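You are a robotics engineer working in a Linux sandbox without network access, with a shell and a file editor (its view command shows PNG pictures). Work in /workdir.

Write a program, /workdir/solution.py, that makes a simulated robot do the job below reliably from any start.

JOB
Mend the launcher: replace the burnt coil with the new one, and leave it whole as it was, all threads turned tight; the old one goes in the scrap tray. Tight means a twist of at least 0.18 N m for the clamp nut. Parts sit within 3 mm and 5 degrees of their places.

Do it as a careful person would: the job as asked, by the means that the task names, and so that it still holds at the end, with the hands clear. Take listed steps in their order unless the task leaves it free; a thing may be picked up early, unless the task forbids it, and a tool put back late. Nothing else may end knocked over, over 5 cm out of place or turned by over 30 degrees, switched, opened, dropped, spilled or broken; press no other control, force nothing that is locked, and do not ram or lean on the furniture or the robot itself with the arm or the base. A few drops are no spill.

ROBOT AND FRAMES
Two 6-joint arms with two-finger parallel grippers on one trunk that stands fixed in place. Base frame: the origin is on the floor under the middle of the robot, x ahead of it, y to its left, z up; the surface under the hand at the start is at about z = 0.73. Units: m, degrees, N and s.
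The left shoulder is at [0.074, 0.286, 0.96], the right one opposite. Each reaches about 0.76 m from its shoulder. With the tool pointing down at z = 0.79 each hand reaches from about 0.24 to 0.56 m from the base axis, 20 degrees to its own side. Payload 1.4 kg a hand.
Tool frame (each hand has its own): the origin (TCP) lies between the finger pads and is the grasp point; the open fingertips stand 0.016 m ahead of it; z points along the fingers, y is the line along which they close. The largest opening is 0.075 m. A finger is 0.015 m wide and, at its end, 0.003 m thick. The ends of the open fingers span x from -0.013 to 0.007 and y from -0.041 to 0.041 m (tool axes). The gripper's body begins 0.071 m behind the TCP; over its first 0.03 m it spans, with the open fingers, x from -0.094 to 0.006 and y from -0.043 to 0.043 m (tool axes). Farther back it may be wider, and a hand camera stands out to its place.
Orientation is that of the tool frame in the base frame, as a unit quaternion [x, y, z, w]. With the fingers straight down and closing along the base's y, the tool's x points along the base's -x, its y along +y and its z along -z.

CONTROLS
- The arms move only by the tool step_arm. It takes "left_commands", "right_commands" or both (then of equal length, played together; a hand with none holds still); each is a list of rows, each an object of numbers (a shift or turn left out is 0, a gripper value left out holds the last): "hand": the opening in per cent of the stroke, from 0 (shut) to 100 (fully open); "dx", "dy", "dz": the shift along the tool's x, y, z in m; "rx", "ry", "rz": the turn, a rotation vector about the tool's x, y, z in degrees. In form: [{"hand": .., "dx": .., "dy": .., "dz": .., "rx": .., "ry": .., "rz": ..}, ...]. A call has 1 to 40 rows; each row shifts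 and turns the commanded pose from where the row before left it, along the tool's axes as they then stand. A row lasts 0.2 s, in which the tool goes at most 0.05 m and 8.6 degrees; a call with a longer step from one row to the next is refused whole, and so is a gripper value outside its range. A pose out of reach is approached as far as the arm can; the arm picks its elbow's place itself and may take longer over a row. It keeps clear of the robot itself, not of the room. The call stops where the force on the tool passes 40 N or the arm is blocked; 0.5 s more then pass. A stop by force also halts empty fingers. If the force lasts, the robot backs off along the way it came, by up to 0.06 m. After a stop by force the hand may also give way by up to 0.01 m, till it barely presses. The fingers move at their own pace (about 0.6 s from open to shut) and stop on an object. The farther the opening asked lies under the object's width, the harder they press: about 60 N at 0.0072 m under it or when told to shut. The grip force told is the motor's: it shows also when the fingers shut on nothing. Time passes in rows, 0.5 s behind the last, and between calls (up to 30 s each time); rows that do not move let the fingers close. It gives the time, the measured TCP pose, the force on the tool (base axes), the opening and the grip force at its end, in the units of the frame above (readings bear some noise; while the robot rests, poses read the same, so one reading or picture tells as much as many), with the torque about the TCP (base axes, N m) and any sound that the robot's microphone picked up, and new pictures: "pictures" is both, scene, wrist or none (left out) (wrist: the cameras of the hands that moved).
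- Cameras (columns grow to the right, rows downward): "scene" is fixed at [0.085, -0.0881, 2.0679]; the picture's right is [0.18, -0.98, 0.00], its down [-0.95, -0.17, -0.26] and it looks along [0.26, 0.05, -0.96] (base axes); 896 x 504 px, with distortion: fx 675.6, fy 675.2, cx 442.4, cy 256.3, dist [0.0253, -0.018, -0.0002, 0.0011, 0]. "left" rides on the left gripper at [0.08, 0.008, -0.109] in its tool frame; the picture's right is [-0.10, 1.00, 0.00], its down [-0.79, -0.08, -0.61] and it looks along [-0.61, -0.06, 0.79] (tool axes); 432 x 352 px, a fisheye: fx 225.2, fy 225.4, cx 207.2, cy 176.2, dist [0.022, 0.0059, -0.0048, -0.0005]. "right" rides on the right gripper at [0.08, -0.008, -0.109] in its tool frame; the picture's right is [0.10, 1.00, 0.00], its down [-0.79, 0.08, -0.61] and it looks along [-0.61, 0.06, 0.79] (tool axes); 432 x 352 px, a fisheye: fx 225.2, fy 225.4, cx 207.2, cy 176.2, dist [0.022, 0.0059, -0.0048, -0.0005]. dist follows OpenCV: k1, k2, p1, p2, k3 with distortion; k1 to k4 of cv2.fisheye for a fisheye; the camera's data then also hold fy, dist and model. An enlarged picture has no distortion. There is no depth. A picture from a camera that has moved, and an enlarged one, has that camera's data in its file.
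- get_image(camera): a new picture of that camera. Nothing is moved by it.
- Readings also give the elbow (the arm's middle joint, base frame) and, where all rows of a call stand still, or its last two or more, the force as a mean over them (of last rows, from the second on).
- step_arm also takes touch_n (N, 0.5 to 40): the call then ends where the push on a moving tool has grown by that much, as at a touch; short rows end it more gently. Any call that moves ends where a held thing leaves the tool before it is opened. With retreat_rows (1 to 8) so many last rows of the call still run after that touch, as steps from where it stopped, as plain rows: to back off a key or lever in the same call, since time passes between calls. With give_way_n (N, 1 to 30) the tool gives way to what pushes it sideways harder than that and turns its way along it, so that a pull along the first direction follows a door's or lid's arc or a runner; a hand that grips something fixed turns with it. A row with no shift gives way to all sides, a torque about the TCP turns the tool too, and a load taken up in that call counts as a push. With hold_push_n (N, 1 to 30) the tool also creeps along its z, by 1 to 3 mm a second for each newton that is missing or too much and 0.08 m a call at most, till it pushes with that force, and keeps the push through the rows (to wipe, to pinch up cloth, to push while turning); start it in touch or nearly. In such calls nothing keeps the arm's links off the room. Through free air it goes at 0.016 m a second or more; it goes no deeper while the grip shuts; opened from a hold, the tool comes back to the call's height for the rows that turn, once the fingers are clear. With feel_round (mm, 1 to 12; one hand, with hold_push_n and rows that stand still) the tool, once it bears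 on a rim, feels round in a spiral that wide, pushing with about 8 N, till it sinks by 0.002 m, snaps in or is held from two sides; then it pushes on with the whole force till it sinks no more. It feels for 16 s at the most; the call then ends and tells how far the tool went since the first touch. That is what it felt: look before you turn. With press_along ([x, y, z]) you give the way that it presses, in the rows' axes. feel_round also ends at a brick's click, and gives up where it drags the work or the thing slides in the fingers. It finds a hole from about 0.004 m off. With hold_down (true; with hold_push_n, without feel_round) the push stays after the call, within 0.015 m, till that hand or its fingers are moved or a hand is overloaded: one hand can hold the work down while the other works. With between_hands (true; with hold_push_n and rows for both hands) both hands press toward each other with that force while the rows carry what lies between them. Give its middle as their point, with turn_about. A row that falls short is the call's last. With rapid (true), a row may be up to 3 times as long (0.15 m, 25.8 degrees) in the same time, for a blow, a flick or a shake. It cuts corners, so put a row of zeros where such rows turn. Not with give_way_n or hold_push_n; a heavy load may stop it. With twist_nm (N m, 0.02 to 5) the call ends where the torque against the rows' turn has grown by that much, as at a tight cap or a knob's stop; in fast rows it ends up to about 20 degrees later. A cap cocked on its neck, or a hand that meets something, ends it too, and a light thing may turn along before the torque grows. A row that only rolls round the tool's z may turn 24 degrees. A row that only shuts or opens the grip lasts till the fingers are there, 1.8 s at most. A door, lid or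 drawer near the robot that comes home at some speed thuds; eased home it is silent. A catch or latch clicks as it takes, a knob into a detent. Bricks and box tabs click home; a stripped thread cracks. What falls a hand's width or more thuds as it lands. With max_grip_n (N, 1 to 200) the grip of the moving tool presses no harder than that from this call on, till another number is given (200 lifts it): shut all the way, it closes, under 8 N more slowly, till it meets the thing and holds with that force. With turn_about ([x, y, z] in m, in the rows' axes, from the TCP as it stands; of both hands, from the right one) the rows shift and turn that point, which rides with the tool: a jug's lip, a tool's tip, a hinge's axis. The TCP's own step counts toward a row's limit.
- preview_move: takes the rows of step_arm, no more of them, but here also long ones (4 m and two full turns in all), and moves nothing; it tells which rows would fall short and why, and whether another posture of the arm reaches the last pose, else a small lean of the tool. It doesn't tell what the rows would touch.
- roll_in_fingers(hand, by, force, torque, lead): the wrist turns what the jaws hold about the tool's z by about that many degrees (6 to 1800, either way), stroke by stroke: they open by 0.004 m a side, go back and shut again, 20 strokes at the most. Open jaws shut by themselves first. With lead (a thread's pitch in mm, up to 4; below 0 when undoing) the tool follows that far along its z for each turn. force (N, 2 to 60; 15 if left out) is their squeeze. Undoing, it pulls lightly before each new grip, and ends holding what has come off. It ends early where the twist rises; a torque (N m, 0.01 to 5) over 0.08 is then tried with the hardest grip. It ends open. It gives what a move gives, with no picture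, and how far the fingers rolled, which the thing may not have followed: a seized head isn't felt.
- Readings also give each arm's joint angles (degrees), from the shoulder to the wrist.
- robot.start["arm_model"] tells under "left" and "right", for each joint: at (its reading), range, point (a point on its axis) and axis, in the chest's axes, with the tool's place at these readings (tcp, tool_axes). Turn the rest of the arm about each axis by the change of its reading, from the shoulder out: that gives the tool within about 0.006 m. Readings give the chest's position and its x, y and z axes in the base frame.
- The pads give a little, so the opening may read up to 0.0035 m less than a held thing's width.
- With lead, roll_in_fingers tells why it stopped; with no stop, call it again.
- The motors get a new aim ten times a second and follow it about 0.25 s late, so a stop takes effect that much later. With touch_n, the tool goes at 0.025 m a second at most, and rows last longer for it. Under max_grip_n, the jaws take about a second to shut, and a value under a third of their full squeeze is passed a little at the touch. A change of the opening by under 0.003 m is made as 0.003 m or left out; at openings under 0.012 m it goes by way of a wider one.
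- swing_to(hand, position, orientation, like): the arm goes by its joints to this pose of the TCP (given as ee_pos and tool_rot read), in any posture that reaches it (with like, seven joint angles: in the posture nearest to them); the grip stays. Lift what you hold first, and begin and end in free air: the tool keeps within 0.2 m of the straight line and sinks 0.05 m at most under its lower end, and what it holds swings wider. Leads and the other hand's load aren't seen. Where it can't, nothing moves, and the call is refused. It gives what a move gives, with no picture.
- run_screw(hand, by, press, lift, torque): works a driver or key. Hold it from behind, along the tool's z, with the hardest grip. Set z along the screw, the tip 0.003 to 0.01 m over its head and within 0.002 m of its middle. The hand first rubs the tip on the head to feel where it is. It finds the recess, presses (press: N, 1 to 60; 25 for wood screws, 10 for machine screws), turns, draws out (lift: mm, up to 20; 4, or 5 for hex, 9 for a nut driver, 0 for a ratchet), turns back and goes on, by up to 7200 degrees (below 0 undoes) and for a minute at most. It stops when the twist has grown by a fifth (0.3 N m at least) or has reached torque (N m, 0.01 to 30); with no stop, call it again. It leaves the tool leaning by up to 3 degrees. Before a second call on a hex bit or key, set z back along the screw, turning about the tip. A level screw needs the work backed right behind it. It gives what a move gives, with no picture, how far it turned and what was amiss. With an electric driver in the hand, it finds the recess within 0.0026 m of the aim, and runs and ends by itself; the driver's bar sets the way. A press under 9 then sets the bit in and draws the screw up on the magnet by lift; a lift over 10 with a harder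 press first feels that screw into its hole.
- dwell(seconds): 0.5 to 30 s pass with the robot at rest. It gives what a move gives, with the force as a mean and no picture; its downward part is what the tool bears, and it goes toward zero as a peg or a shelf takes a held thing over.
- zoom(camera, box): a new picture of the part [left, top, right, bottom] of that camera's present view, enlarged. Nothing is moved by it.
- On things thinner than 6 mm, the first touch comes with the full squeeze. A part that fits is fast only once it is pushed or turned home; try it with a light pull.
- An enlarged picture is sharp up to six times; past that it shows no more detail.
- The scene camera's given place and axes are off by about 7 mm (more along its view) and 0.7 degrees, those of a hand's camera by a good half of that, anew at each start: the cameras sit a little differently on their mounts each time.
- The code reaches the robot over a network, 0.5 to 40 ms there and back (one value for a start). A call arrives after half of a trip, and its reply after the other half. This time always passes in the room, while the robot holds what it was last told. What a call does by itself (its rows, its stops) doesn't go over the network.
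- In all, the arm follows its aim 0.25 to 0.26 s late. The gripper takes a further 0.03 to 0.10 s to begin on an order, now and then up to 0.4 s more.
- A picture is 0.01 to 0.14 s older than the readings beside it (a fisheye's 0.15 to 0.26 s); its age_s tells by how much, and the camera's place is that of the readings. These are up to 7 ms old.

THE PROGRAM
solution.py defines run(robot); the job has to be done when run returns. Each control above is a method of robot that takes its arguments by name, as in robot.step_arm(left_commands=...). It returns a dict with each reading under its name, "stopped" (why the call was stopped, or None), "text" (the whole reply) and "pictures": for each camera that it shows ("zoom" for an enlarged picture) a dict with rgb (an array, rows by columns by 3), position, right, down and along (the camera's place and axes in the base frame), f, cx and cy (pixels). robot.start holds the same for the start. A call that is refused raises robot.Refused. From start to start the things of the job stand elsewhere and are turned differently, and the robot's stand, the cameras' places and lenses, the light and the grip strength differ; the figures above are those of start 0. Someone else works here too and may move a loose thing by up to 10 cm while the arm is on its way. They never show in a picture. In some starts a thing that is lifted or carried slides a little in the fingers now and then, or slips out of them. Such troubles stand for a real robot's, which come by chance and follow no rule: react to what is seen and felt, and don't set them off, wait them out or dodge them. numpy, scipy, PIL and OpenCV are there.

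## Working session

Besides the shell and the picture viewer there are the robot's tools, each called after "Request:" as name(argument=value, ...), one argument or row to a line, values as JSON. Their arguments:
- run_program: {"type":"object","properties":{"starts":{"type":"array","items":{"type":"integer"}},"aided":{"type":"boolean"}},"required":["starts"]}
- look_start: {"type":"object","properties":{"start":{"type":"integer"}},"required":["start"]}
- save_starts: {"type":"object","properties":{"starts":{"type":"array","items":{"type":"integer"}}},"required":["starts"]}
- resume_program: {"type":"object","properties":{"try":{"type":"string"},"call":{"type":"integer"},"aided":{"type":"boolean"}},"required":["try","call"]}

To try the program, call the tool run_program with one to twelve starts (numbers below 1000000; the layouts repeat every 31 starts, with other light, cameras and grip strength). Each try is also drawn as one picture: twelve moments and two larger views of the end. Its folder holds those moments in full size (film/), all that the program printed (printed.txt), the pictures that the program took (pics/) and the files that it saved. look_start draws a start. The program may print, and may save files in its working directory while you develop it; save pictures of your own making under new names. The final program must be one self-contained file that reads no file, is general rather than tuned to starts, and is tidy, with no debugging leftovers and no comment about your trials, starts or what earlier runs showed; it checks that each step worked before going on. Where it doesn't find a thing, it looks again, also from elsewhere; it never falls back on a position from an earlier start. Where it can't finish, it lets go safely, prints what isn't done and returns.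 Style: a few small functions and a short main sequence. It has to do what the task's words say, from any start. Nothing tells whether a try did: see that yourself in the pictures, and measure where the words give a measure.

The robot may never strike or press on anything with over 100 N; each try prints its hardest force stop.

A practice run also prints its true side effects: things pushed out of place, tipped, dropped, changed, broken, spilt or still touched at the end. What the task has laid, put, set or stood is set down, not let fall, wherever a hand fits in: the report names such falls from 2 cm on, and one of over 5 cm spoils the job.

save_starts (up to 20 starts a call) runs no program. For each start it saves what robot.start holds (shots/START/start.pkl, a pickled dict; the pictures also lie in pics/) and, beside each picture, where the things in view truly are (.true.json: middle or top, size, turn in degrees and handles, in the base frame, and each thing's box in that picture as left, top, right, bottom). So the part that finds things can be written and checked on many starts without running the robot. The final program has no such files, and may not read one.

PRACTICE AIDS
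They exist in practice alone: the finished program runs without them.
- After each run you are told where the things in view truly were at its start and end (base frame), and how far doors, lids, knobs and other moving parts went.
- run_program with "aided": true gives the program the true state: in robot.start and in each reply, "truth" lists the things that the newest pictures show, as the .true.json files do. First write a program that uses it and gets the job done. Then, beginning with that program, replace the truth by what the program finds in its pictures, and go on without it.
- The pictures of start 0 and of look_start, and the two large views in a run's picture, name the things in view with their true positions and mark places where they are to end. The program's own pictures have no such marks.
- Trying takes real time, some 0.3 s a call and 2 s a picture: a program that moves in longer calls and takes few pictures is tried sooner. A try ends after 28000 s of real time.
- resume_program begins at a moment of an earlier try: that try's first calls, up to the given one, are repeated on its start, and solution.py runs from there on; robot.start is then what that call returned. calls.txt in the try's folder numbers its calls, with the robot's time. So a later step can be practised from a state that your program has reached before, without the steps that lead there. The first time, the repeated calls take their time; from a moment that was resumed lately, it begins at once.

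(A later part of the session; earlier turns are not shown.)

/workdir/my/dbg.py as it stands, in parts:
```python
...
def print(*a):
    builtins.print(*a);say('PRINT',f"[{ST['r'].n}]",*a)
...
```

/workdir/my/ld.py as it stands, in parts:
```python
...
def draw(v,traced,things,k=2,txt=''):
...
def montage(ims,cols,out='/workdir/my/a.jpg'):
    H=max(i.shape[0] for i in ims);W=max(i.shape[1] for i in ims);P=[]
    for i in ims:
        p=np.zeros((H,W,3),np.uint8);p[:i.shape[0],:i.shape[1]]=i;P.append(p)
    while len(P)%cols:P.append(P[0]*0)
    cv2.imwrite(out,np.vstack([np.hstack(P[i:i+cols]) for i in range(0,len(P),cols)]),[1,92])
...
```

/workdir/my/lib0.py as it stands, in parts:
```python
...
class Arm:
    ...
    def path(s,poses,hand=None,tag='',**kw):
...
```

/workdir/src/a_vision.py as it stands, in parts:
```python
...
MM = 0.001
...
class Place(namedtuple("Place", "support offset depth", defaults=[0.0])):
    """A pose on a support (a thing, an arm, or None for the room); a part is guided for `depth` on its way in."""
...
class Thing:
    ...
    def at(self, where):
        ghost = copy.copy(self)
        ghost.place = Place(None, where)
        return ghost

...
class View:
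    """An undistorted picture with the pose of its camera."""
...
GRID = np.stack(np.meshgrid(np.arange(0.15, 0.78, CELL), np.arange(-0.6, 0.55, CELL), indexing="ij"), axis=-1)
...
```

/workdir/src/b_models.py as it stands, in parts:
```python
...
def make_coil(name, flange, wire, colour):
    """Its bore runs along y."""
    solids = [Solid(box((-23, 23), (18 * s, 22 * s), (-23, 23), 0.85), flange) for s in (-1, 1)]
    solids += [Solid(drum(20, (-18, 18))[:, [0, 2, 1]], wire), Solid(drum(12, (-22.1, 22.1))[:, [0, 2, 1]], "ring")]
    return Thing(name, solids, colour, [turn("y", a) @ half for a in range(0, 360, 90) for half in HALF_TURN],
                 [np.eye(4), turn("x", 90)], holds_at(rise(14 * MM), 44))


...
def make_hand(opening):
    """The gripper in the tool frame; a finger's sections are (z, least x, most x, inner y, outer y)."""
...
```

```bash
cd /workdir && cat src/e_handling.py
```

```text
# ---------------------------------------------------------------- picking and placing

GAP = 13 * MM  # how much wider than a part the fingers open
GRIP = 40      # N


def stance(bench, arm, part, where, hold, margin=1.0):
    """A reachable tool pose, clear of everything, that holds the part like that when it is there; or None."""
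    natural = arm.bearing(where[:3, 3]) / 2
    tools = [tool for tool in (where @ like @ hold.tool for like in part.likes) if tool[2, 2] < -0.6]
    fingers = np.vstack([arm.hand(hold.width + extra).points for extra in (0, GAP)])
    table = min(TABLE, apply(where, part.points)[:, 2].min())
    for tool in sorted(tools, key=lambda tool: abs(wrap(heading(tool) - natural)))[:9]:
        clear = all(bench.clearance(apply(rise(h * MM) @ tool, fingers), part, table=table) > (2.5 * margin - 1) * MM
                    for h in (0, 15, 35, 60))
        if clear and arm.reaches(tool, margin) and arm.reaches(rise(50 * MM) @ tool, margin / 2):
            return tool
    return None


def stops(bench, part, rests):
    """Places on the bare mat where the part can wait: by the launcher, and between the two arms."""
    beside = bench.launcher.centre + (-0.13, -0.1, 0)
    between = np.mean([arm.pivots[0] for arm in bench.arms.values()], axis=0) + (0.28, 0, 0)
    return [Place(None, on_table(spot, degrees) @ rest)
            for spot in (bench.free_spot(part, wish) for wish in (beside, between))
            for rest in rests for degrees in (0, 40, -40, 90)]


def plan(bench, part, goals):
    """Arm, hold and place for the first leg of the shortest way to a goal, by way of the mat if need be."""
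    ways = list(itertools.product(bench.arms.values(), part.holds))
    places = [part.place] + goals + stops(bench, part, part.rests)

    @functools.lru_cache(maxsize=None)
    def suits(way, place):
        return stance(bench, ways[way][0], part, places[place].pose, ways[way][1]) is not None

    def leg(start, ends):
        return next(((*ways[w], places[end]) for w in range(len(ways)) if suits(w, start)
                     for end in ends if suits(w, end)), None)

    ends = range(1, len(goals) + 1)
    for _ in range(4):
        if leg(0, ends):
            return leg(0, ends)
        ends = [stop for stop in range(len(goals) + 1, len(places)) if leg(stop, ends)]
    raise Setback(f"there is no way to take the {part.name} where it belongs")


def approach(bench, part, hold):
    """Bring the open fingers round a part, looking again at each stage in case it has moved."""
    arm = bench.arm

    def tool(height):
        found = stance(bench, arm, part, part.pose, hold, margin=0)
        if found is None:
            raise Setback(f"the {part.name} can no longer be gripped as planned")
        return rise(height) @ found

    def look():
        expected = part.pose
        if part.is_on(bench.launcher):
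            bench.find(bench.launcher)
        if not (bench.notice(part) or part.is_on(bench.launcher)) or not part.fits(part.pose, expected, 25 * MM, 25):
            raise Setback(f"the {part.name} is not where it was")

    bench.travel(tool(45 * MM))
    arm.play([], opening=hold.width + GAP)
    look()
    arm.move(tool(20 * MM))
    arm.settle(tool(20 * MM), 1.5 * MM)
    look()
    arm.move(tool(18 * MM), tool(1 * MM), pace=7 * MM)
    arm.settle(tool(0))


def grasp(bench, part, hold, newtons=GRIP):
    bench.arm.grip(newtons)
    if abs(bench.arm.opening - hold.width + MM) > 3.5 * MM:
        raise Setback(f"the fingers did not close on the {part.name} as they should")
    part.place = Place(bench.arm, inv(bench.arm.pose) @ part.pose)


def check_load(bench):
    """See how the part lies in the fingers now: it may have slid or swung."""
    arm, part = bench.arm, bench.load
    pads = arm.pose @ rise(9 * MM)
    seen = bench.measure(part, [pads @ turn("y", a) @ inv(pads) @ part.pose for a in (0, -12, 12, -25, 25)], 12 * MM)
    if seen is None:
        raise Setback(f"the {part.name} is not seen in the fingers")
    part.place = Place(arm, inv(arm.pose) @ seen)


def check_place(bench, place):
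    """Look at the place again: its support may have been moved, or something put on it."""
    part, expected = bench.load, place.pose
    if place.support:
        bench.find(place.support)
        same = all(apart(place.pose, expected) < (25 * MM, 15))
    else:
        bench.survey()
        same = bench.room(part).ravel()[np.linalg.norm(GRID - expected[:2, 3], axis=-1).argmin()] > part.radius
    if not same:
        raise Setback(f"the place for the {part.name} has changed")


def bring(bench, place, newtons=4):
    """Lower the held part onto a place till it bears there, steering by the camera where it is a close fit."""
    arm, part = bench.arm, bench.load

    def tool(height):
        found = stance(bench, arm, part, place.pose, Hold(inv(part.place.offset), arm.opening), margin=0)
        if found is None:
            raise Setback(f"the {part.name} cannot be put down as it lies in the fingers")
        return rise(place.depth + height) @ found

    bench.travel(tool(30 * MM))
    for height in (10 * MM, 3 * MM) if place.depth else (8 * MM,):
        check_place(bench, place)
        check_load(bench)
        if apart(arm.pose, tool(height))[0] > 30 * MM:
            bench.travel(tool(30 * MM))
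        arm.move(tool(height + MM), pace=8 * MM)
        arm.settle(tool(height), 0.5 * MM if place.depth else 1.5 * MM)
    borne = arm.creep(-(height + place.depth + 8 * MM), newtons, steer=height)
    if place.depth:
        check_place(bench, place)
        check_load(bench)
    if not (borne and part.fits(part.pose, place.pose, *((2 * MM, 4) if place.depth else (12 * MM, 8)))):
        raise Setback(f"the {part.name} did not go down into its place")


def release(bench, place):
    """Let go of the part, which now rests on the place, and lift the fingers clear of it."""
    arm = bench.arm
    bench.load.place = place
    arm.play([], opening=arm.opening + GAP)
    arm.move(rise(25 * MM) @ arm.pose, pace=12 * MM)


def can_put(bench, place):
    hold = Hold(inv(bench.load.place.offset), bench.arm.opening)
    return stance(bench, bench.arm, bench.load, place.pose, hold, margin=0) is not None


def carry(bench, part, goals):
    """Take a part to one of the goals, changing grip or hands on the mat if need be. Ends still holding it."""
    for _ in range(5):
        if bench.load:
            place = next((p for p in goals + stops(bench, part, part.rests) if can_put(bench, p)), None)
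            if place is None:
                raise Setback(f"there is nowhere to put the {part.name}")
        else:
            bench.find(bench.launcher if part.is_on(bench.launcher) else part)
            arm, hold, place = plan(bench, part, goals)
            bench.engage(arm)
            approach(bench, part, hold)
            grasp(bench, part, hold)
            arm.move(rise(20 * MM) @ arm.pose, pace=5 * MM)
        bring(bench, place)
        if any(place is goal for goal in goals):
            return place
        release(bench, place)
    raise Setback(f"the {part.name} has not got to its place")


# ---------------------------------------------------------------- turning the nuts

def raised(bench, nut, stud):
    """Look how far the nut stands over its seat, and note it on its stud."""
    bench.find(bench.launcher)
    seen = bench.measure(nut, reach=10 * MM)
    if seen is None or not nut.fits(seen, rise(seen[2, 3] - stud.pose[2, 3]) @ stud.pose, 3 * MM, 10):
        nut.place = Place(None, nut.pose)
        raise Setback("the clamp nut is not square on its stud")
    height = (inv(stud.pose) @ seen)[2, 3]
    nut.place = Place(bench.launcher, rise(height) @ stud.offset)
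    return THREAD + height


class Spanner:
    """The working hand around a nut on its stud; it swings about the stud as far as the wrist goes."""

    def __init__(self, bench, nut, hold):
        self.bench, self.arm, self.nut, self.hold = bench, bench.arm, nut, hold
        middle = self.arm.bearing(nut.centre)
        self.first, self.last = (middle + 5 * way * sum(1 for _ in itertools.takewhile(
            self.is_free, middle + way * np.arange(5, 101, 5))) for way in (-1, 1))

    @property
    def angle(self):
        return heading(self.arm.pose @ inv(self.hold.tool))

    def tool(self, angle, height=0.0):
        return pose(self.nut.centre + UP * height) @ turn("z", angle) @ self.hold.tool

    def is_free(self, angle):
        points = apply(self.tool(angle, 10 * MM), self.arm.hand(self.hold.width + GAP).points)
        return abs(angle) < 105 and self.arm.reaches(self.tool(angle)) and self.bench.clearance(points, self.nut) > 5 * MM

    def swing(self, to, height=0.0, lead=0.0, **options):
        """Swing the hand to that angle, rising by `lead` for each degree."""
        start = self.angle
        angles = np.linspace(start, to, int(abs(to - start) / 20) + 2)[1:]
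        return self.arm.move(*(self.tool(a, height + lead * (a - start)) for a in angles), swing=25, rapid=True, **options)

    def go_back(self, to):
        self.swing(to, opening=self.hold.width + GAP)
        self.arm.settle(self.tool(to), 1.5 * MM)

    def stroke(self, to, newtons, **options):
        """Grip the nut and turn it to that angle, following the thread. Gives how far it rose."""
        start = self.angle
        self.swing(to, lead=PITCH / 360, opening=0, max_grip_n=newtons, **options)
        if abs(self.arm.opening - self.hold.width) > 4 * MM:
            raise Setback("the fingers have lost the clamp nut")
        risen = (self.angle - start) * PITCH / 360
        self.nut.place = Place(self.bench.launcher, rise(risen) @ self.nut.place.offset)
        return risen


def reach_for_nut(bench, nut, rehearse=False):
    """Bring the open fingers round a nut on its stud, having first learnt the arm's errors over the swing."""
    bench.find(bench.launcher)
    arm, hold, _ = plan(bench, nut, [nut.place])
    bench.engage(arm)
    spanner = Spanner(bench, nut, hold)
    if rehearse:
        bench.travel(spanner.tool(spanner.first, 25 * MM))
        bench.find(bench.launcher)
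        bench.travel(spanner.tool(spanner.last, 25 * MM))
        bench.find(bench.launcher)
    approach(bench, nut, hold)
    return spanner


def unscrew(bench, nut, stud):
    """Turn a nut up its stud till a light pull lifts it off. Ends holding it."""
    spanner = reach_for_nut(bench, nut, rehearse=True)
    arm = bench.arm
    for count in range(40):
        spanner.go_back(spanner.first)
        if count % 3 == 0:
            height = raised(bench, nut, stud)
        height += spanner.stroke(spanner.last, GRIP)
        if height > THREAD - 0.7 * MM:
            before, offset = arm.aim, inv(arm.pose) @ nut.pose
            if not arm.creep(8 * MM, 4):
                nut.place = Place(arm, offset)
                return
            arm.play([before])
    raise Setback("the clamp nut does not come off")


def start_thread(bench, nut, stud):
    """Set the nut on its stud, turn it backwards till it sits true, then forwards into the thread."""
    carry(bench, nut, [stud])
    arm = bench.arm
    nut.place = Place(bench.launcher, pose(apply(inv(bench.launcher.pose), nut.centre)))
    spanner = Spanner(bench, nut, Hold(inv(pose(nut.centre) @ turn("z", heading(arm.pose))) @ arm.pose, arm.opening))
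    spanner.swing(spanner.last, height=-1.5 * MM)
    spanner.stroke(spanner.first, 25, height=-1.5 * MM)
    return Spanner(bench, nut, nut.holds[0])


def run_down(bench, nut, stud):
    """Screw a nut on till it bears on the bridge. The light grip would slip before anything is strained."""
    spanner = reach_for_nut(bench, nut) if nut.is_on(bench.launcher) else start_thread(bench, nut, stud)
    for count in range(40):
        stiff = count > 0 and bench.arm.moment[2] > 0.17
        spanner.go_back(spanner.last)
        if count % 3 == 0 or stiff:
            height = raised(bench, nut, stud)
        if stiff and height < 1 * MM:
            return bench.arm.move(rise(25 * MM) @ bench.arm.pose, pace=12 * MM)
        height += spanner.stroke(spanner.first, 25)
    raise Setback("the clamp nut does not run down its thread")


def tighten(bench, nut, stud):
    """Turn a seated nut on in small steps till it is well past the twist that counts as tight."""
    spanner = reach_for_nut(bench, nut)
    arm = bench.arm
    for _ in range(3):
        start = min(spanner.last, spanner.first + 130)
        spanner.go_back(start)
        raised(bench, nut, stud)
        arm.move(spanner.tool(start - 5))
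        friction = arm.moment[2]
        arm.settle(spanner.tool(start - 5))
        arm.grip(50)
        for angle in np.arange(start - 8, spanner.first, -3):
            arm.move(spanner.tool(angle))
            if arm.moment[2] - friction > TIGHT:
                arm.play([], opening=spanner.hold.width + GAP)
                if raised(bench, nut, stud) < 1 * MM:
                    return arm.move(rise(25 * MM) @ arm.pose, pace=12 * MM)
                break
    raise Setback("the clamp nut does not get tight")
```

```bash
cd /workdir && cat my/dbg.py my/ld.py my/build.sh my/none.py my/m.py my/lay.py; ls runs | tail -20
```

```text
# ---- development logging
import pickle, time, traceback, builtins
np.set_printoptions(precision=2,suppress=True,linewidth=220)
LOG=[];ST={}
_f=open('log.txt','w')
def say(*a):
    builtins.print(*a,file=_f);_f.flush()
def print(*a):
    builtins.print(*a);say('PRINT',f"[{ST['r'].n}]",*a)
def mmdeg(v): return np.round(v/np.repeat([MM,DEG],3),1)
def ps(P): return f"{np.round((P[:3,3]-[0,0,TABLE])*1e3,1)} h={heading(P):.0f} tilt={np.degrees(np.arccos(np.clip(P[2,2],-1,1))):.1f}"
class Spy:
    def __init__(s,r): s.r=r;s.n=0;s.start=r.start;s.Refused=r.Refused;s.truth=r.start.get('truth')
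    def __getattr__(s,k):
        def call(**a):
            o=getattr(s.r,k)(**a);s.n+=1
            if k=='step_arm': s.reply=o
            if o.get('truth'): s.truth=o['truth']
            if k!='step_arm' and 'sound' in o.get('text','').lower(): say('SOUND',o['text'][-300:])
            return o
        return call
_play=Arm.play
def play(self,aims,opening=None,**o):
    want=aims[-1] if aims else self.aim
    try: return _play(self,aims,opening,**o)
    finally:
        r=self.robot.reply
        say(f"   [{self.robot.n}] {self.side[0]} t={r['t']:.0f} n={len(aims)} p={np.round((self.pose[:3,3]-[0,0,TABLE])*1e3,1)} h={heading(self.pose):.0f} lag={mmdeg(difference(self.read,want))} f={self.force} m={self.moment} w={self.opening*1e3:.1f} g={r[self.side+'_grasp_force']} {r['stopped'] or ''}",*[l for l in r['text'].split('\n') if not l.startswith(('t:','left','right','chest','stopped'))])
Arm.play=play
_rec=recognise
def recognise(view,thing,guesses,others,reach,carried=(),**k):
    t0=time.process_time();f=_rec(view,thing,guesses,others,reach,carried,**k);r=ST['r'];a=ST['b'].arm
    tr=[(t['centre'],t['yaw'],t['tilt']) for t in r.truth or [] if t['name'].startswith(thing.name) and 'centre' in t]
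    say(f"  see[{r.n}] {thing.name} {f.share:.2f} g={len(guesses)} d={mmdeg(difference(f.pose,guesses[0]))} at {ps(f.pose)} f={view.f:.0f} {time.process_time()-t0:.1f}s",tr or '')
    LOG.append(dict(kind='see',n=r.n,name=thing.name,jpg=cv2.imencode('.png',view.rgb.astype(np.uint8))[1],f=view.f,c=view.centre,pose=view.pose,guesses=guesses,reach=reach,k=k,
        others=[(t.name,t.pose) for t in others],carried=[(t.name,t.place.offset) for t in carried],w=float(a.opening),found=tuple(f),read=a.read,q=a.joints,travel=a.travel,side=a.side,mount=a.mount,truth=tr,held=thing.is_on(a)))
    return f
_ov=Arm.overview
def overview(self):
    v=_ov(self);LOG.append(dict(kind='wide',n=self.robot.n,name='wide',jpg=cv2.imencode('.png',v.rgb.astype(np.uint8))[1],f=v.f,c=v.centre,pose=v.pose,others=[(t.name,t.pose) for t in ST['b'].known()+[self.hand()]],carried=[],w=float(self.opening),bare=np.packbits(ST['b'].bare_mat)));say(f'  wide[{self.robot.n}] f={v.f:.0f}');return v
Arm.overview=overview
def _trace(name):
    fn=globals()[name]
    def w(*a,**k):
        say(f"{name}[{ST['r'].n}]",*[x.name if isinstance(x,Thing) else ps(x.pose) if isinstance(x,Place) else x.__name__ if callable(x) else '' for x in a[1:]]);t0=time.process_time()
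        o=fn(*a,**k)
        if name=='plan': say(' ->',o[0].side,'hold',[h is o[1] for h in a[1].holds].index(True),ps(o[2].pose),f'{time.process_time()-t0:.1f}s')
        if name=='raised': say(f' -> raised {o*1e3:.2f}')
        return o
    w.__name__=name;globals()[name]=w
for _n in 'persist plan approach grasp bring release raised unscrew start_thread back_off'.split(): _trace(_n)
_binit=Bench.__init__
def binit(self,robot): _binit(self,robot);ST['b']=self
Bench.__init__=binit
_run=run
def run(robot):
    ST['r']=Spy(robot);LOG.append(dict(kind='start',n=0,name='start',start=robot.start))
    try: _run(ST['r'])
    except BaseException: say(traceback.format_exc());raise
    finally: say('END cpu',time.process_time());pickle.dump(LOG,open('log.pkl','wb'))
# loads the concatenated sources into the caller's namespace: from ld import *
import glob,pickle,sys,time,json,os
sys.path.insert(0,'/workdir/my')
_src=''.join(open(f).read() for f in sorted(glob.glob('/workdir/src/[a-z]_*.py')))
open('/tmp/allsrc.py','w').write(_src)
exec(compile(_src,'/tmp/allsrc.py','exec'))
np.set_printoptions(precision=2,suppress=True,linewidth=200)
def V(e): c=e['c'];return View(c['rgb'],c['f'],(c['cx'],c['cy']),e['pose'])
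def draw(v,traced,things,k=2,txt=''):
    im=cv2.resize(v.rgb[...,::-1].astype(np.uint8),None,fx=k,fy=k,interpolation=cv2.INTER_CUBIC)
    for t in traced:
        P,a,c=outline(v,t,[o for o in things if o is not t])
        if len(P):
            uv=v.project(P);m,w=find_edges(v,uv,a,c,2)
            for p,mm,ww in zip(uv,m,w):
                cv2.circle(im,tuple(np.round(((p+.5)*k-.5)*16).astype(int).tolist()),int(10*k),(0,255,0) if abs(mm)<1 and ww>.1 else (255,0,255),-1,cv2.LINE_AA,4)
    cv2.putText(im,txt,(4,16),0,.5,(0,0,0),3);cv2.putText(im,txt,(4,16),0,.5,(0,255,255),1)
    return im
def montage(ims,cols,out='/workdir/my/a.jpg'):
    H=max(i.shape[0] for i in ims);W=max(i.shape[1] for i in ims);P=[]
    for i in ims:
        p=np.zeros((H,W,3),np.uint8);p[:i.shape[0],:i.shape[1]]=i;P.append(p)
    while len(P)%cols:P.append(P[0]*0)
    cv2.imwrite(out,np.vstack([np.hstack(P[i:i+cols]) for i in range(0,len(P),cols)]),[1,92])
def tw(T): return to_twist(T)/np.repeat([MM,DEG],3)
def mmdeg(v): return np.round(v/np.repeat([MM,DEG],3),1)
class Fake:
    def __init__(s,k): s.start=pickle.load(open(f'/workdir/shots/{k}/start.pkl','rb'))
#!/bin/bash
cd /workdir
if [ -z "$1" ]; then cat src/[a-z]_*.py > solution.py; else cat src/[a-z]_*.py my/dbg.py "$@" > solution.py; fi
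python3 -m py_compile solution.py; rm -rf __pycache__

import cv2,sys,numpy as np
# usage: m.py out cols scale files...
out,cols,sc=sys.argv[1],int(sys.argv[2]),float(sys.argv[3])
ims=[cv2.imread(f) for f in sys.argv[4:]]
ims=[cv2.resize(i,None,fx=sc,fy=sc,interpolation=cv2.INTER_AREA if sc<1 else cv2.INTER_CUBIC) for i in ims]
H=max(i.shape[0] for i in ims);W=max(i.shape[1] for i in ims)
P=[]
for i,f in zip(ims,sys.argv[4:]):
    p=np.zeros((H,W,3),np.uint8);p[:i.shape[0],:i.shape[1]]=i
    cv2.putText(p,f.split('/')[-1][:-4],(3,14),0,.5,(0,255,0),1);P.append(p)
while len(P)%cols:P.append(P[0]*0)
cv2.imwrite(out,np.vstack([np.hstack(P[i:i+cols]) for i in range(0,len(P),cols)]))
import json,glob,pickle,numpy as np
def layout(s):
    T={}
    for f in glob.glob(f'/workdir/shots/{s}/pics/*.true.json'):
        for t in json.load(open(f))['things']:
            if 'centre' in t: T.setdefault(t['name'],t)
    return T
if __name__=='__main__':
  for s in range(31):
    T=layout(s);st=pickle.load(open(f'shots/{s}/start.pkl','rb'))
    g=lambda n:(T[n]['centre'][:2],T[n]['yaw']) if n in T else None
    print(s,'L',g('launcher base'),'C',g('new coil'),'T',g('scrap tray'),'l',np.round(st['left_ee_pos'],2),'r',np.round(st['right_ee_pos'],2),np.round(st['chest position'],3))
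006_start17
007_start5
008_start17
009_start1
009_start16
009_start17
010_start0
010_start10
010_start12
010_start15
010_start19
010_start2
010_start24
010_start27
010_start29
010_start30
010_start4
010_start5
011_start22
011_start3
```

View /workdir/start0/pics/000_scene.png

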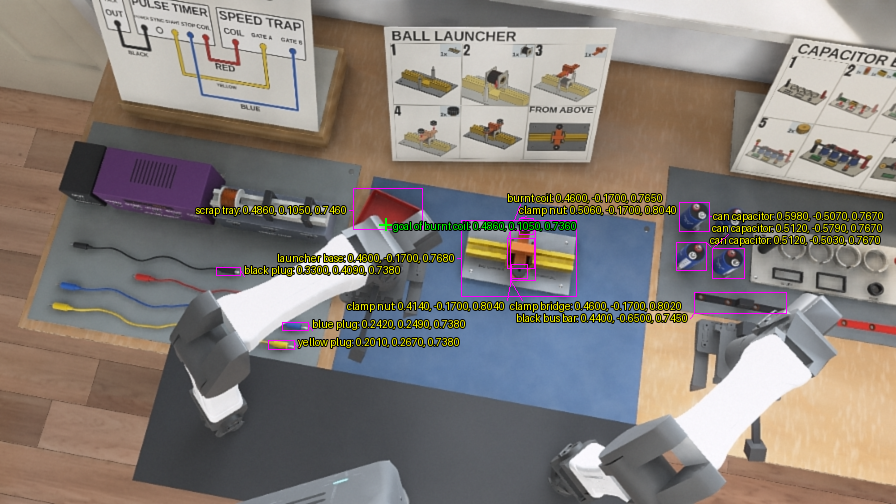

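```bash
cd /workdir && python3 - <<'E'
import re
p='src/a_vision.py';s=open(p).read()
old=s[s.index("    for _ in range(4):\n        if merit.max() < 0.01:"):]
new='''    spots = []
    while merit.max() > 0.01 and len(spots) < 4:
        spot = GRID.reshape(-1, 2)[merit.argmax()]
        for _ in range(4):
            near = np.linalg.norm(GRID - spot, axis=-1) < 1.2 * thing.radius
            spot, merit[near] = np.average(GRID[near], axis=0, weights=patches[near, 0] + 1e-6), 0
        if all(np.linalg.norm(spot - other) > thing.radius / 2 for other in spots):
            spots.append(spot)
    return spots
'''
open(p,'w').write(s.replace(old,new))
E
cat > my/v.py <<'E'
# usage: v.py rundir n1 n2 ... | a-b | bad   -> my/a.jpg ; env K scale, C cols
import sys;sys.path.insert(0,'/workdir/my')
from ld import *
def thing_of(name,w):
    if name=='hand': return make_hand(round(w/MM))
    return {'launcher':make_launcher,'clamp bridge':make_bridge,'clamp nut':make_nut,'scrap tray':make_tray,'platform':make_platform,
     'burnt coil':lambda:make_coil("burnt coil","soot","char","dark"),'new coil':lambda:make_coil("new coil","white","copper","orange")}[name]()
def view_of(e): return View(cv2.imdecode(e['jpg'],1),e['f'],e['c'],e['pose'])
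def scene_of(e):
    t=thing_of(e['name'],e['w']);o=[thing_of(n,e['w']).at(p) for n,p in e['others']];c=[]
    for n,p in e['carried']:
        x=thing_of(n,e['w']);x.place=Place(t,p);c.append(x)
    return t,o,c
def pic(e,k=1,raw=False):
    v=view_of(e)
    if e['kind']=='wide' or raw: return draw(v,[],[],k,f"{e['n']} {e['name']}")
    t,o,c=scene_of(e);P=e['found'][0];g=t.at(P)
    return draw(v,[g],[g]+o+[x.at(P@x.place.offset) for x in c],k,f"{e['n']} {e['name']} {e['found'][1]:.2f}")
def load(d): return pickle.load(open(glob.glob(f'/workdir/runs/{d}/log.pkl')[0],'rb'))
if __name__=='__main__':
    L=[e for e in load(sys.argv[1]) if 'jpg' in e];sel=[]
    for a in sys.argv[2:]:
        if a=='bad': sel+=[e for e in L if e['kind']=='see' and e['found'][1]<.6]
        elif '-' in a: x,y=map(int,a.split('-'));sel+=[e for e in L if x<=e['n']<=y]
        else: sel+=[e for e in L if e['n']==int(a)]
    sel=sel[:int(os.environ.get('N',12))]
    montage([pic(e,float(os.environ.get('K',1)),'RAW' in os.environ) for e in sel],min(len(sel),int(os.environ.get('C',4))));print(len(sel))
E
my/build.sh my/none.py
```

```text
(no output)
```

Request:
run_program(
  starts=[2,3,0],
  aided=true,
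)

```text
start 2: the program ran to its end; ended at 552 s after 505 calls; force stops 0; side effects: none; picture: runs/012_start2/film.png
truly, at the start (base frame, m): new coil middle [0.318, -0.108, 0.755], turned 47.0 degrees; clamp bridge middle [0.46, -0.17, 0.802], turned -90.0 degrees; clamp nut middle [0.414, -0.17, 0.804], turned -90.0 degrees; clamp nut middle [0.506, -0.17, 0.804], turned -90.0 degrees; burnt coil middle [0.46, -0.17, 0.765], turned -90.0 degrees; scrap tray top [0.404, 0.078, 0.736], turned -70.0 degrees; scrap tray middle [0.404, 0.078, 0.746], turned -70.0 degrees; launcher base middle [0.46, -0.17, 0.768], turned -90.0 degrees; blue plug middle [0.242, 0.249, 0.738], turned 179.0 degrees; red plug middle [0.285, 0.264, 0.738], turned 179.0 degrees; yellow plug middle [0.201, 0.267, 0.738], turned 1.0 degrees; can capacitor middle [0.512, -0.503, 0.767], turned -120.0 degrees; can capacitor middle [0.598, -0.507, 0.767], turned -50.0 degrees; can capacitor middle [0.512, -0.579, 0.767], turned -65.0 degrees; black plug middle [0.33, 0.409, 0.738], turned 1.0 degrees; leaflet middle [0.704, -0.146, 0.863], turned -87.0 degrees
truly, at the end (base frame, m): new coil middle [0.461, -0.17, 0.765], turned 91.0 degrees; clamp bridge middle [0.272, -0.204, 0.745], turned 0.0 degrees; clamp nut middle [0.333, -0.268, 0.741], turned -178.0 degrees; clamp nut middle [0.298, -0.306, 0.741], turned -175.0 degrees; burnt coil middle [0.405, 0.079, 0.759], turned -71.0 degrees; scrap tray top [0.404, 0.078, 0.736], turned -70.0 degrees; black plug middle [0.33, 0.409, 0.738], turned 1.0 degrees; red plug middle [0.285, 0.264, 0.738], turned 179.0 degrees; yellow plug middle [0.201, 0.267, 0.738], turned 1.0 degrees; blue plug middle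 [0.242, 0.249, 0.738], turned 179.0 degrees; can capacitor middle [0.512, -0.503, 0.767], turned -120.0 degrees; black bus bar middle [0.44, -0.65, 0.745], turned 89.0 degrees; can capacitor middle [0.512, -0.579, 0.767], turned -65.0 degrees; can capacitor middle [0.598, -0.507, 0.767], turned -50.0 degrees; launcher base middle [0.46, -0.17, 0.768], turned -89.0 degrees; can capacitor middle [0.597, -0.577, 0.767], turned -102.0 degrees
Trying again: the new coil did not go down into its place.
Trying again: the clamp bridge is not where it was.
Trying again: the clamp bridge did not go down into its place.
Trying again: the clamp bridge did not go down into its place.
Trying again: the clamp bridge did not go down into its place.
Trying again: the clamp bridge did not go down into its place.
Trying again: the clamp bridge did not go down into its place.
Stopped: it failed six times. Not done: put the clamp bridge back; screw on the far clamp nut; screw on the near clamp nut; tighten the near clamp nut; tighten the far clamp nut.

start 3: the program ran to its end; ended at 462 s after 398 calls; force stops 0; side effects: bl base was pushed out of place; picture: runs/012_start3/film.png
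truly, at the start (base frame, m): new coil middle [0.369, -0.238, 0.755], turned -44.0 degrees; clamp bridge middle [0.51, -0.17, 0.802], turned -90.0 degrees; clamp nut middle [0.464, -0.17, 0.804], turned -90.0 degrees; clamp nut middle [0.556, -0.17, 0.804], turned -90.0 degrees; burnt coil middle [0.51, -0.17, 0.765], turned -90.0 degrees; scrap tray top [0.526, 0.087, 0.736], turned -85.0 degrees; launcher base middle [0.51, -0.17, 0.768], turned -90.0 degrees; blue plug middle [0.292, 0.249, 0.738], turned 179.0 degrees; yellow plug middle [0.251, 0.267, 0.738], turned 1.0 degrees; red plug middle [0.335, 0.264, 0.738], turned 179.0 degrees; scrap tray middle [0.526, 0.087, 0.746], turned -85.0 degrees; can capacitor middle [0.562, -0.503, 0.767], turned -120.0 degrees
truly, at the end (base frame, m): new coil middle [0.369, -0.238, 0.755], turned -44.0 degrees; clamp bridge middle [0.606, -0.283, 0.801], turned -2.0 degrees; clamp nut middle [0.603, -0.329, 0.805], turned -75.0 degrees; clamp nut middle [0.607, -0.237, 0.803], turned 0.0 degrees; burnt coil middle [0.605, -0.283, 0.764], turned -3.0 degrees; scrap tray top [0.526, 0.087, 0.736], turned -85.0 degrees; black plug middle [0.38, 0.409, 0.738], turned 1.0 degrees; yellow plug middle [0.251, 0.267, 0.738], turned 1.0 degrees; blue plug middle [0.292, 0.249, 0.738], turned 179.0 degrees; red plug middle [0.335, 0.264, 0.738], turned 179.0 degrees; can capacitor middle [0.562, -0.503, 0.767], turned -120.0 degrees; black bus bar middle [0.49, -0.65, 0.745], turned 89.0 degrees; can capacitor middle [0.562, -0.579, 0.767], turned -65.0 degrees; launcher base middle [0.605, -0.283, 0.767], turned -3.0 degrees; can capacitor middle [0.648, -0.507, 0.767], turned -50.0 degrees
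Trying again: the fingers have lost the clamp nut.
Trying again: the fingers have lost the clamp nut.
Trying again: the fingers have lost the clamp nut.
Trying again: the fingers have lost the clamp nut.
Trying again: the fingers have lost the clamp nut.
Trying again: the fingers have lost the clamp nut.
Stopped: it failed six times. Not done: take off the near clamp nut; take off the far clamp nut; take off the clamp bridge; put the burnt coil in the scrap tray; seat the new coil; put the clamp bridge back; screw on the far clamp nut; screw on the near clamp nut; tighten the near clamp nut; tighten the far clamp nut.

start 0: the program ran to its end; ended at 566 s after 474 calls; force stops 0; side effects: bl bridge is still touched; picture: runs/012_start0/film.png
truly, at the start (base frame, m): new coil middle [0.36, 0.171, 0.755], turned 72.0 degrees; clamp bridge middle [0.46, -0.17, 0.802], turned -90.0 degrees; clamp nut middle [0.414, -0.17, 0.804], turned -90.0 degrees; clamp nut middle [0.506, -0.17, 0.804], turned -90.0 degrees; burnt coil middle [0.46, -0.17, 0.765], turned -90.0 degrees; scrap tray top [0.486, 0.105, 0.736], turned -106.0 degrees; blue plug middle [0.242, 0.249, 0.738], turned 179.0 degrees; red plug middle [0.285, 0.264, 0.738], turned 179.0 degrees; yellow plug middle [0.201, 0.267, 0.738], turned 1.0 degrees; scrap tray middle [0.486, 0.105, 0.746], turned -106.0 degrees; black bus bar middle [0.44, -0.65, 0.745], turned 89.0 degrees; launcher base middle [0.46, -0.17, 0.768], turned -90.0 degrees; can capacitor middle [0.512, -0.503, 0.767], turned -120.0 degrees; can capacitor middle [0.512, -0.579, 0.767], turned -65.0 degrees; black plug middle [0.33, 0.409, 0.738], turned 1.0 degrees; can capacitor middle [0.598, -0.507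, 0.767], turned -50.0 degrees
truly, at the end (base frame, m): new coil middle [0.46, -0.17, 0.765], turned 90.0 degrees; clamp bridge middle [0.26, -0.426, 0.983], turned -91.0 degrees; clamp nut middle [0.333, -0.269, 0.741], turned -3.0 degrees; clamp nut middle [0.299, -0.306, 0.741], turned 173.0 degrees; burnt coil middle [0.478, 0.1, 0.759], turned -46.0 degrees; scrap tray top [0.486, 0.105, 0.736], turned -106.0 degrees; black plug middle [0.33, 0.409, 0.738], turned 1.0 degrees; red plug middle [0.285, 0.264, 0.738], turned 179.0 degrees; yellow plug middle [0.201, 0.267, 0.738], turned 1.0 degrees; blue plug middle [0.242, 0.249, 0.738], turned 179.0 degrees; can capacitor middle [0.512, -0.503, 0.767], turned -120.0 degrees; black bus bar middle [0.44, -0.65, 0.745], turned 89.0 degrees; can capacitor middle [0.512, -0.579, 0.767], turned -65.0 degrees; launcher base middle [0.46, -0.17, 0.768], turned -90.0 degrees; can capacitor middle [0.598, -0.507, 0.767], turned -50.0 degrees; can capacitor middle [0.597, -0.577, 0.767], turned -102.0 degrees
Trying again: the left arm was stopped: stopped in row 4 (left hand): the held thing left the tool; the commanded pose is now the measured one.
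Trying again: the clamp bridge did not go down into its place.
Trying again: the clamp bridge did not go down into its place.
Trying again: the clamp bridge did not go down into its place.
Trying again: there is nowhere to put the clamp bridge.
Trying again: there is nowhere to put the clamp bridge.
Trying again: there is nowhere to put the clamp bridge.
Stopped: it failed six times. Not done: put the clamp bridge back; screw on the far clamp nut; screw on the near clamp nut; tighten the near clamp nut; tighten the far clamp nut.
```

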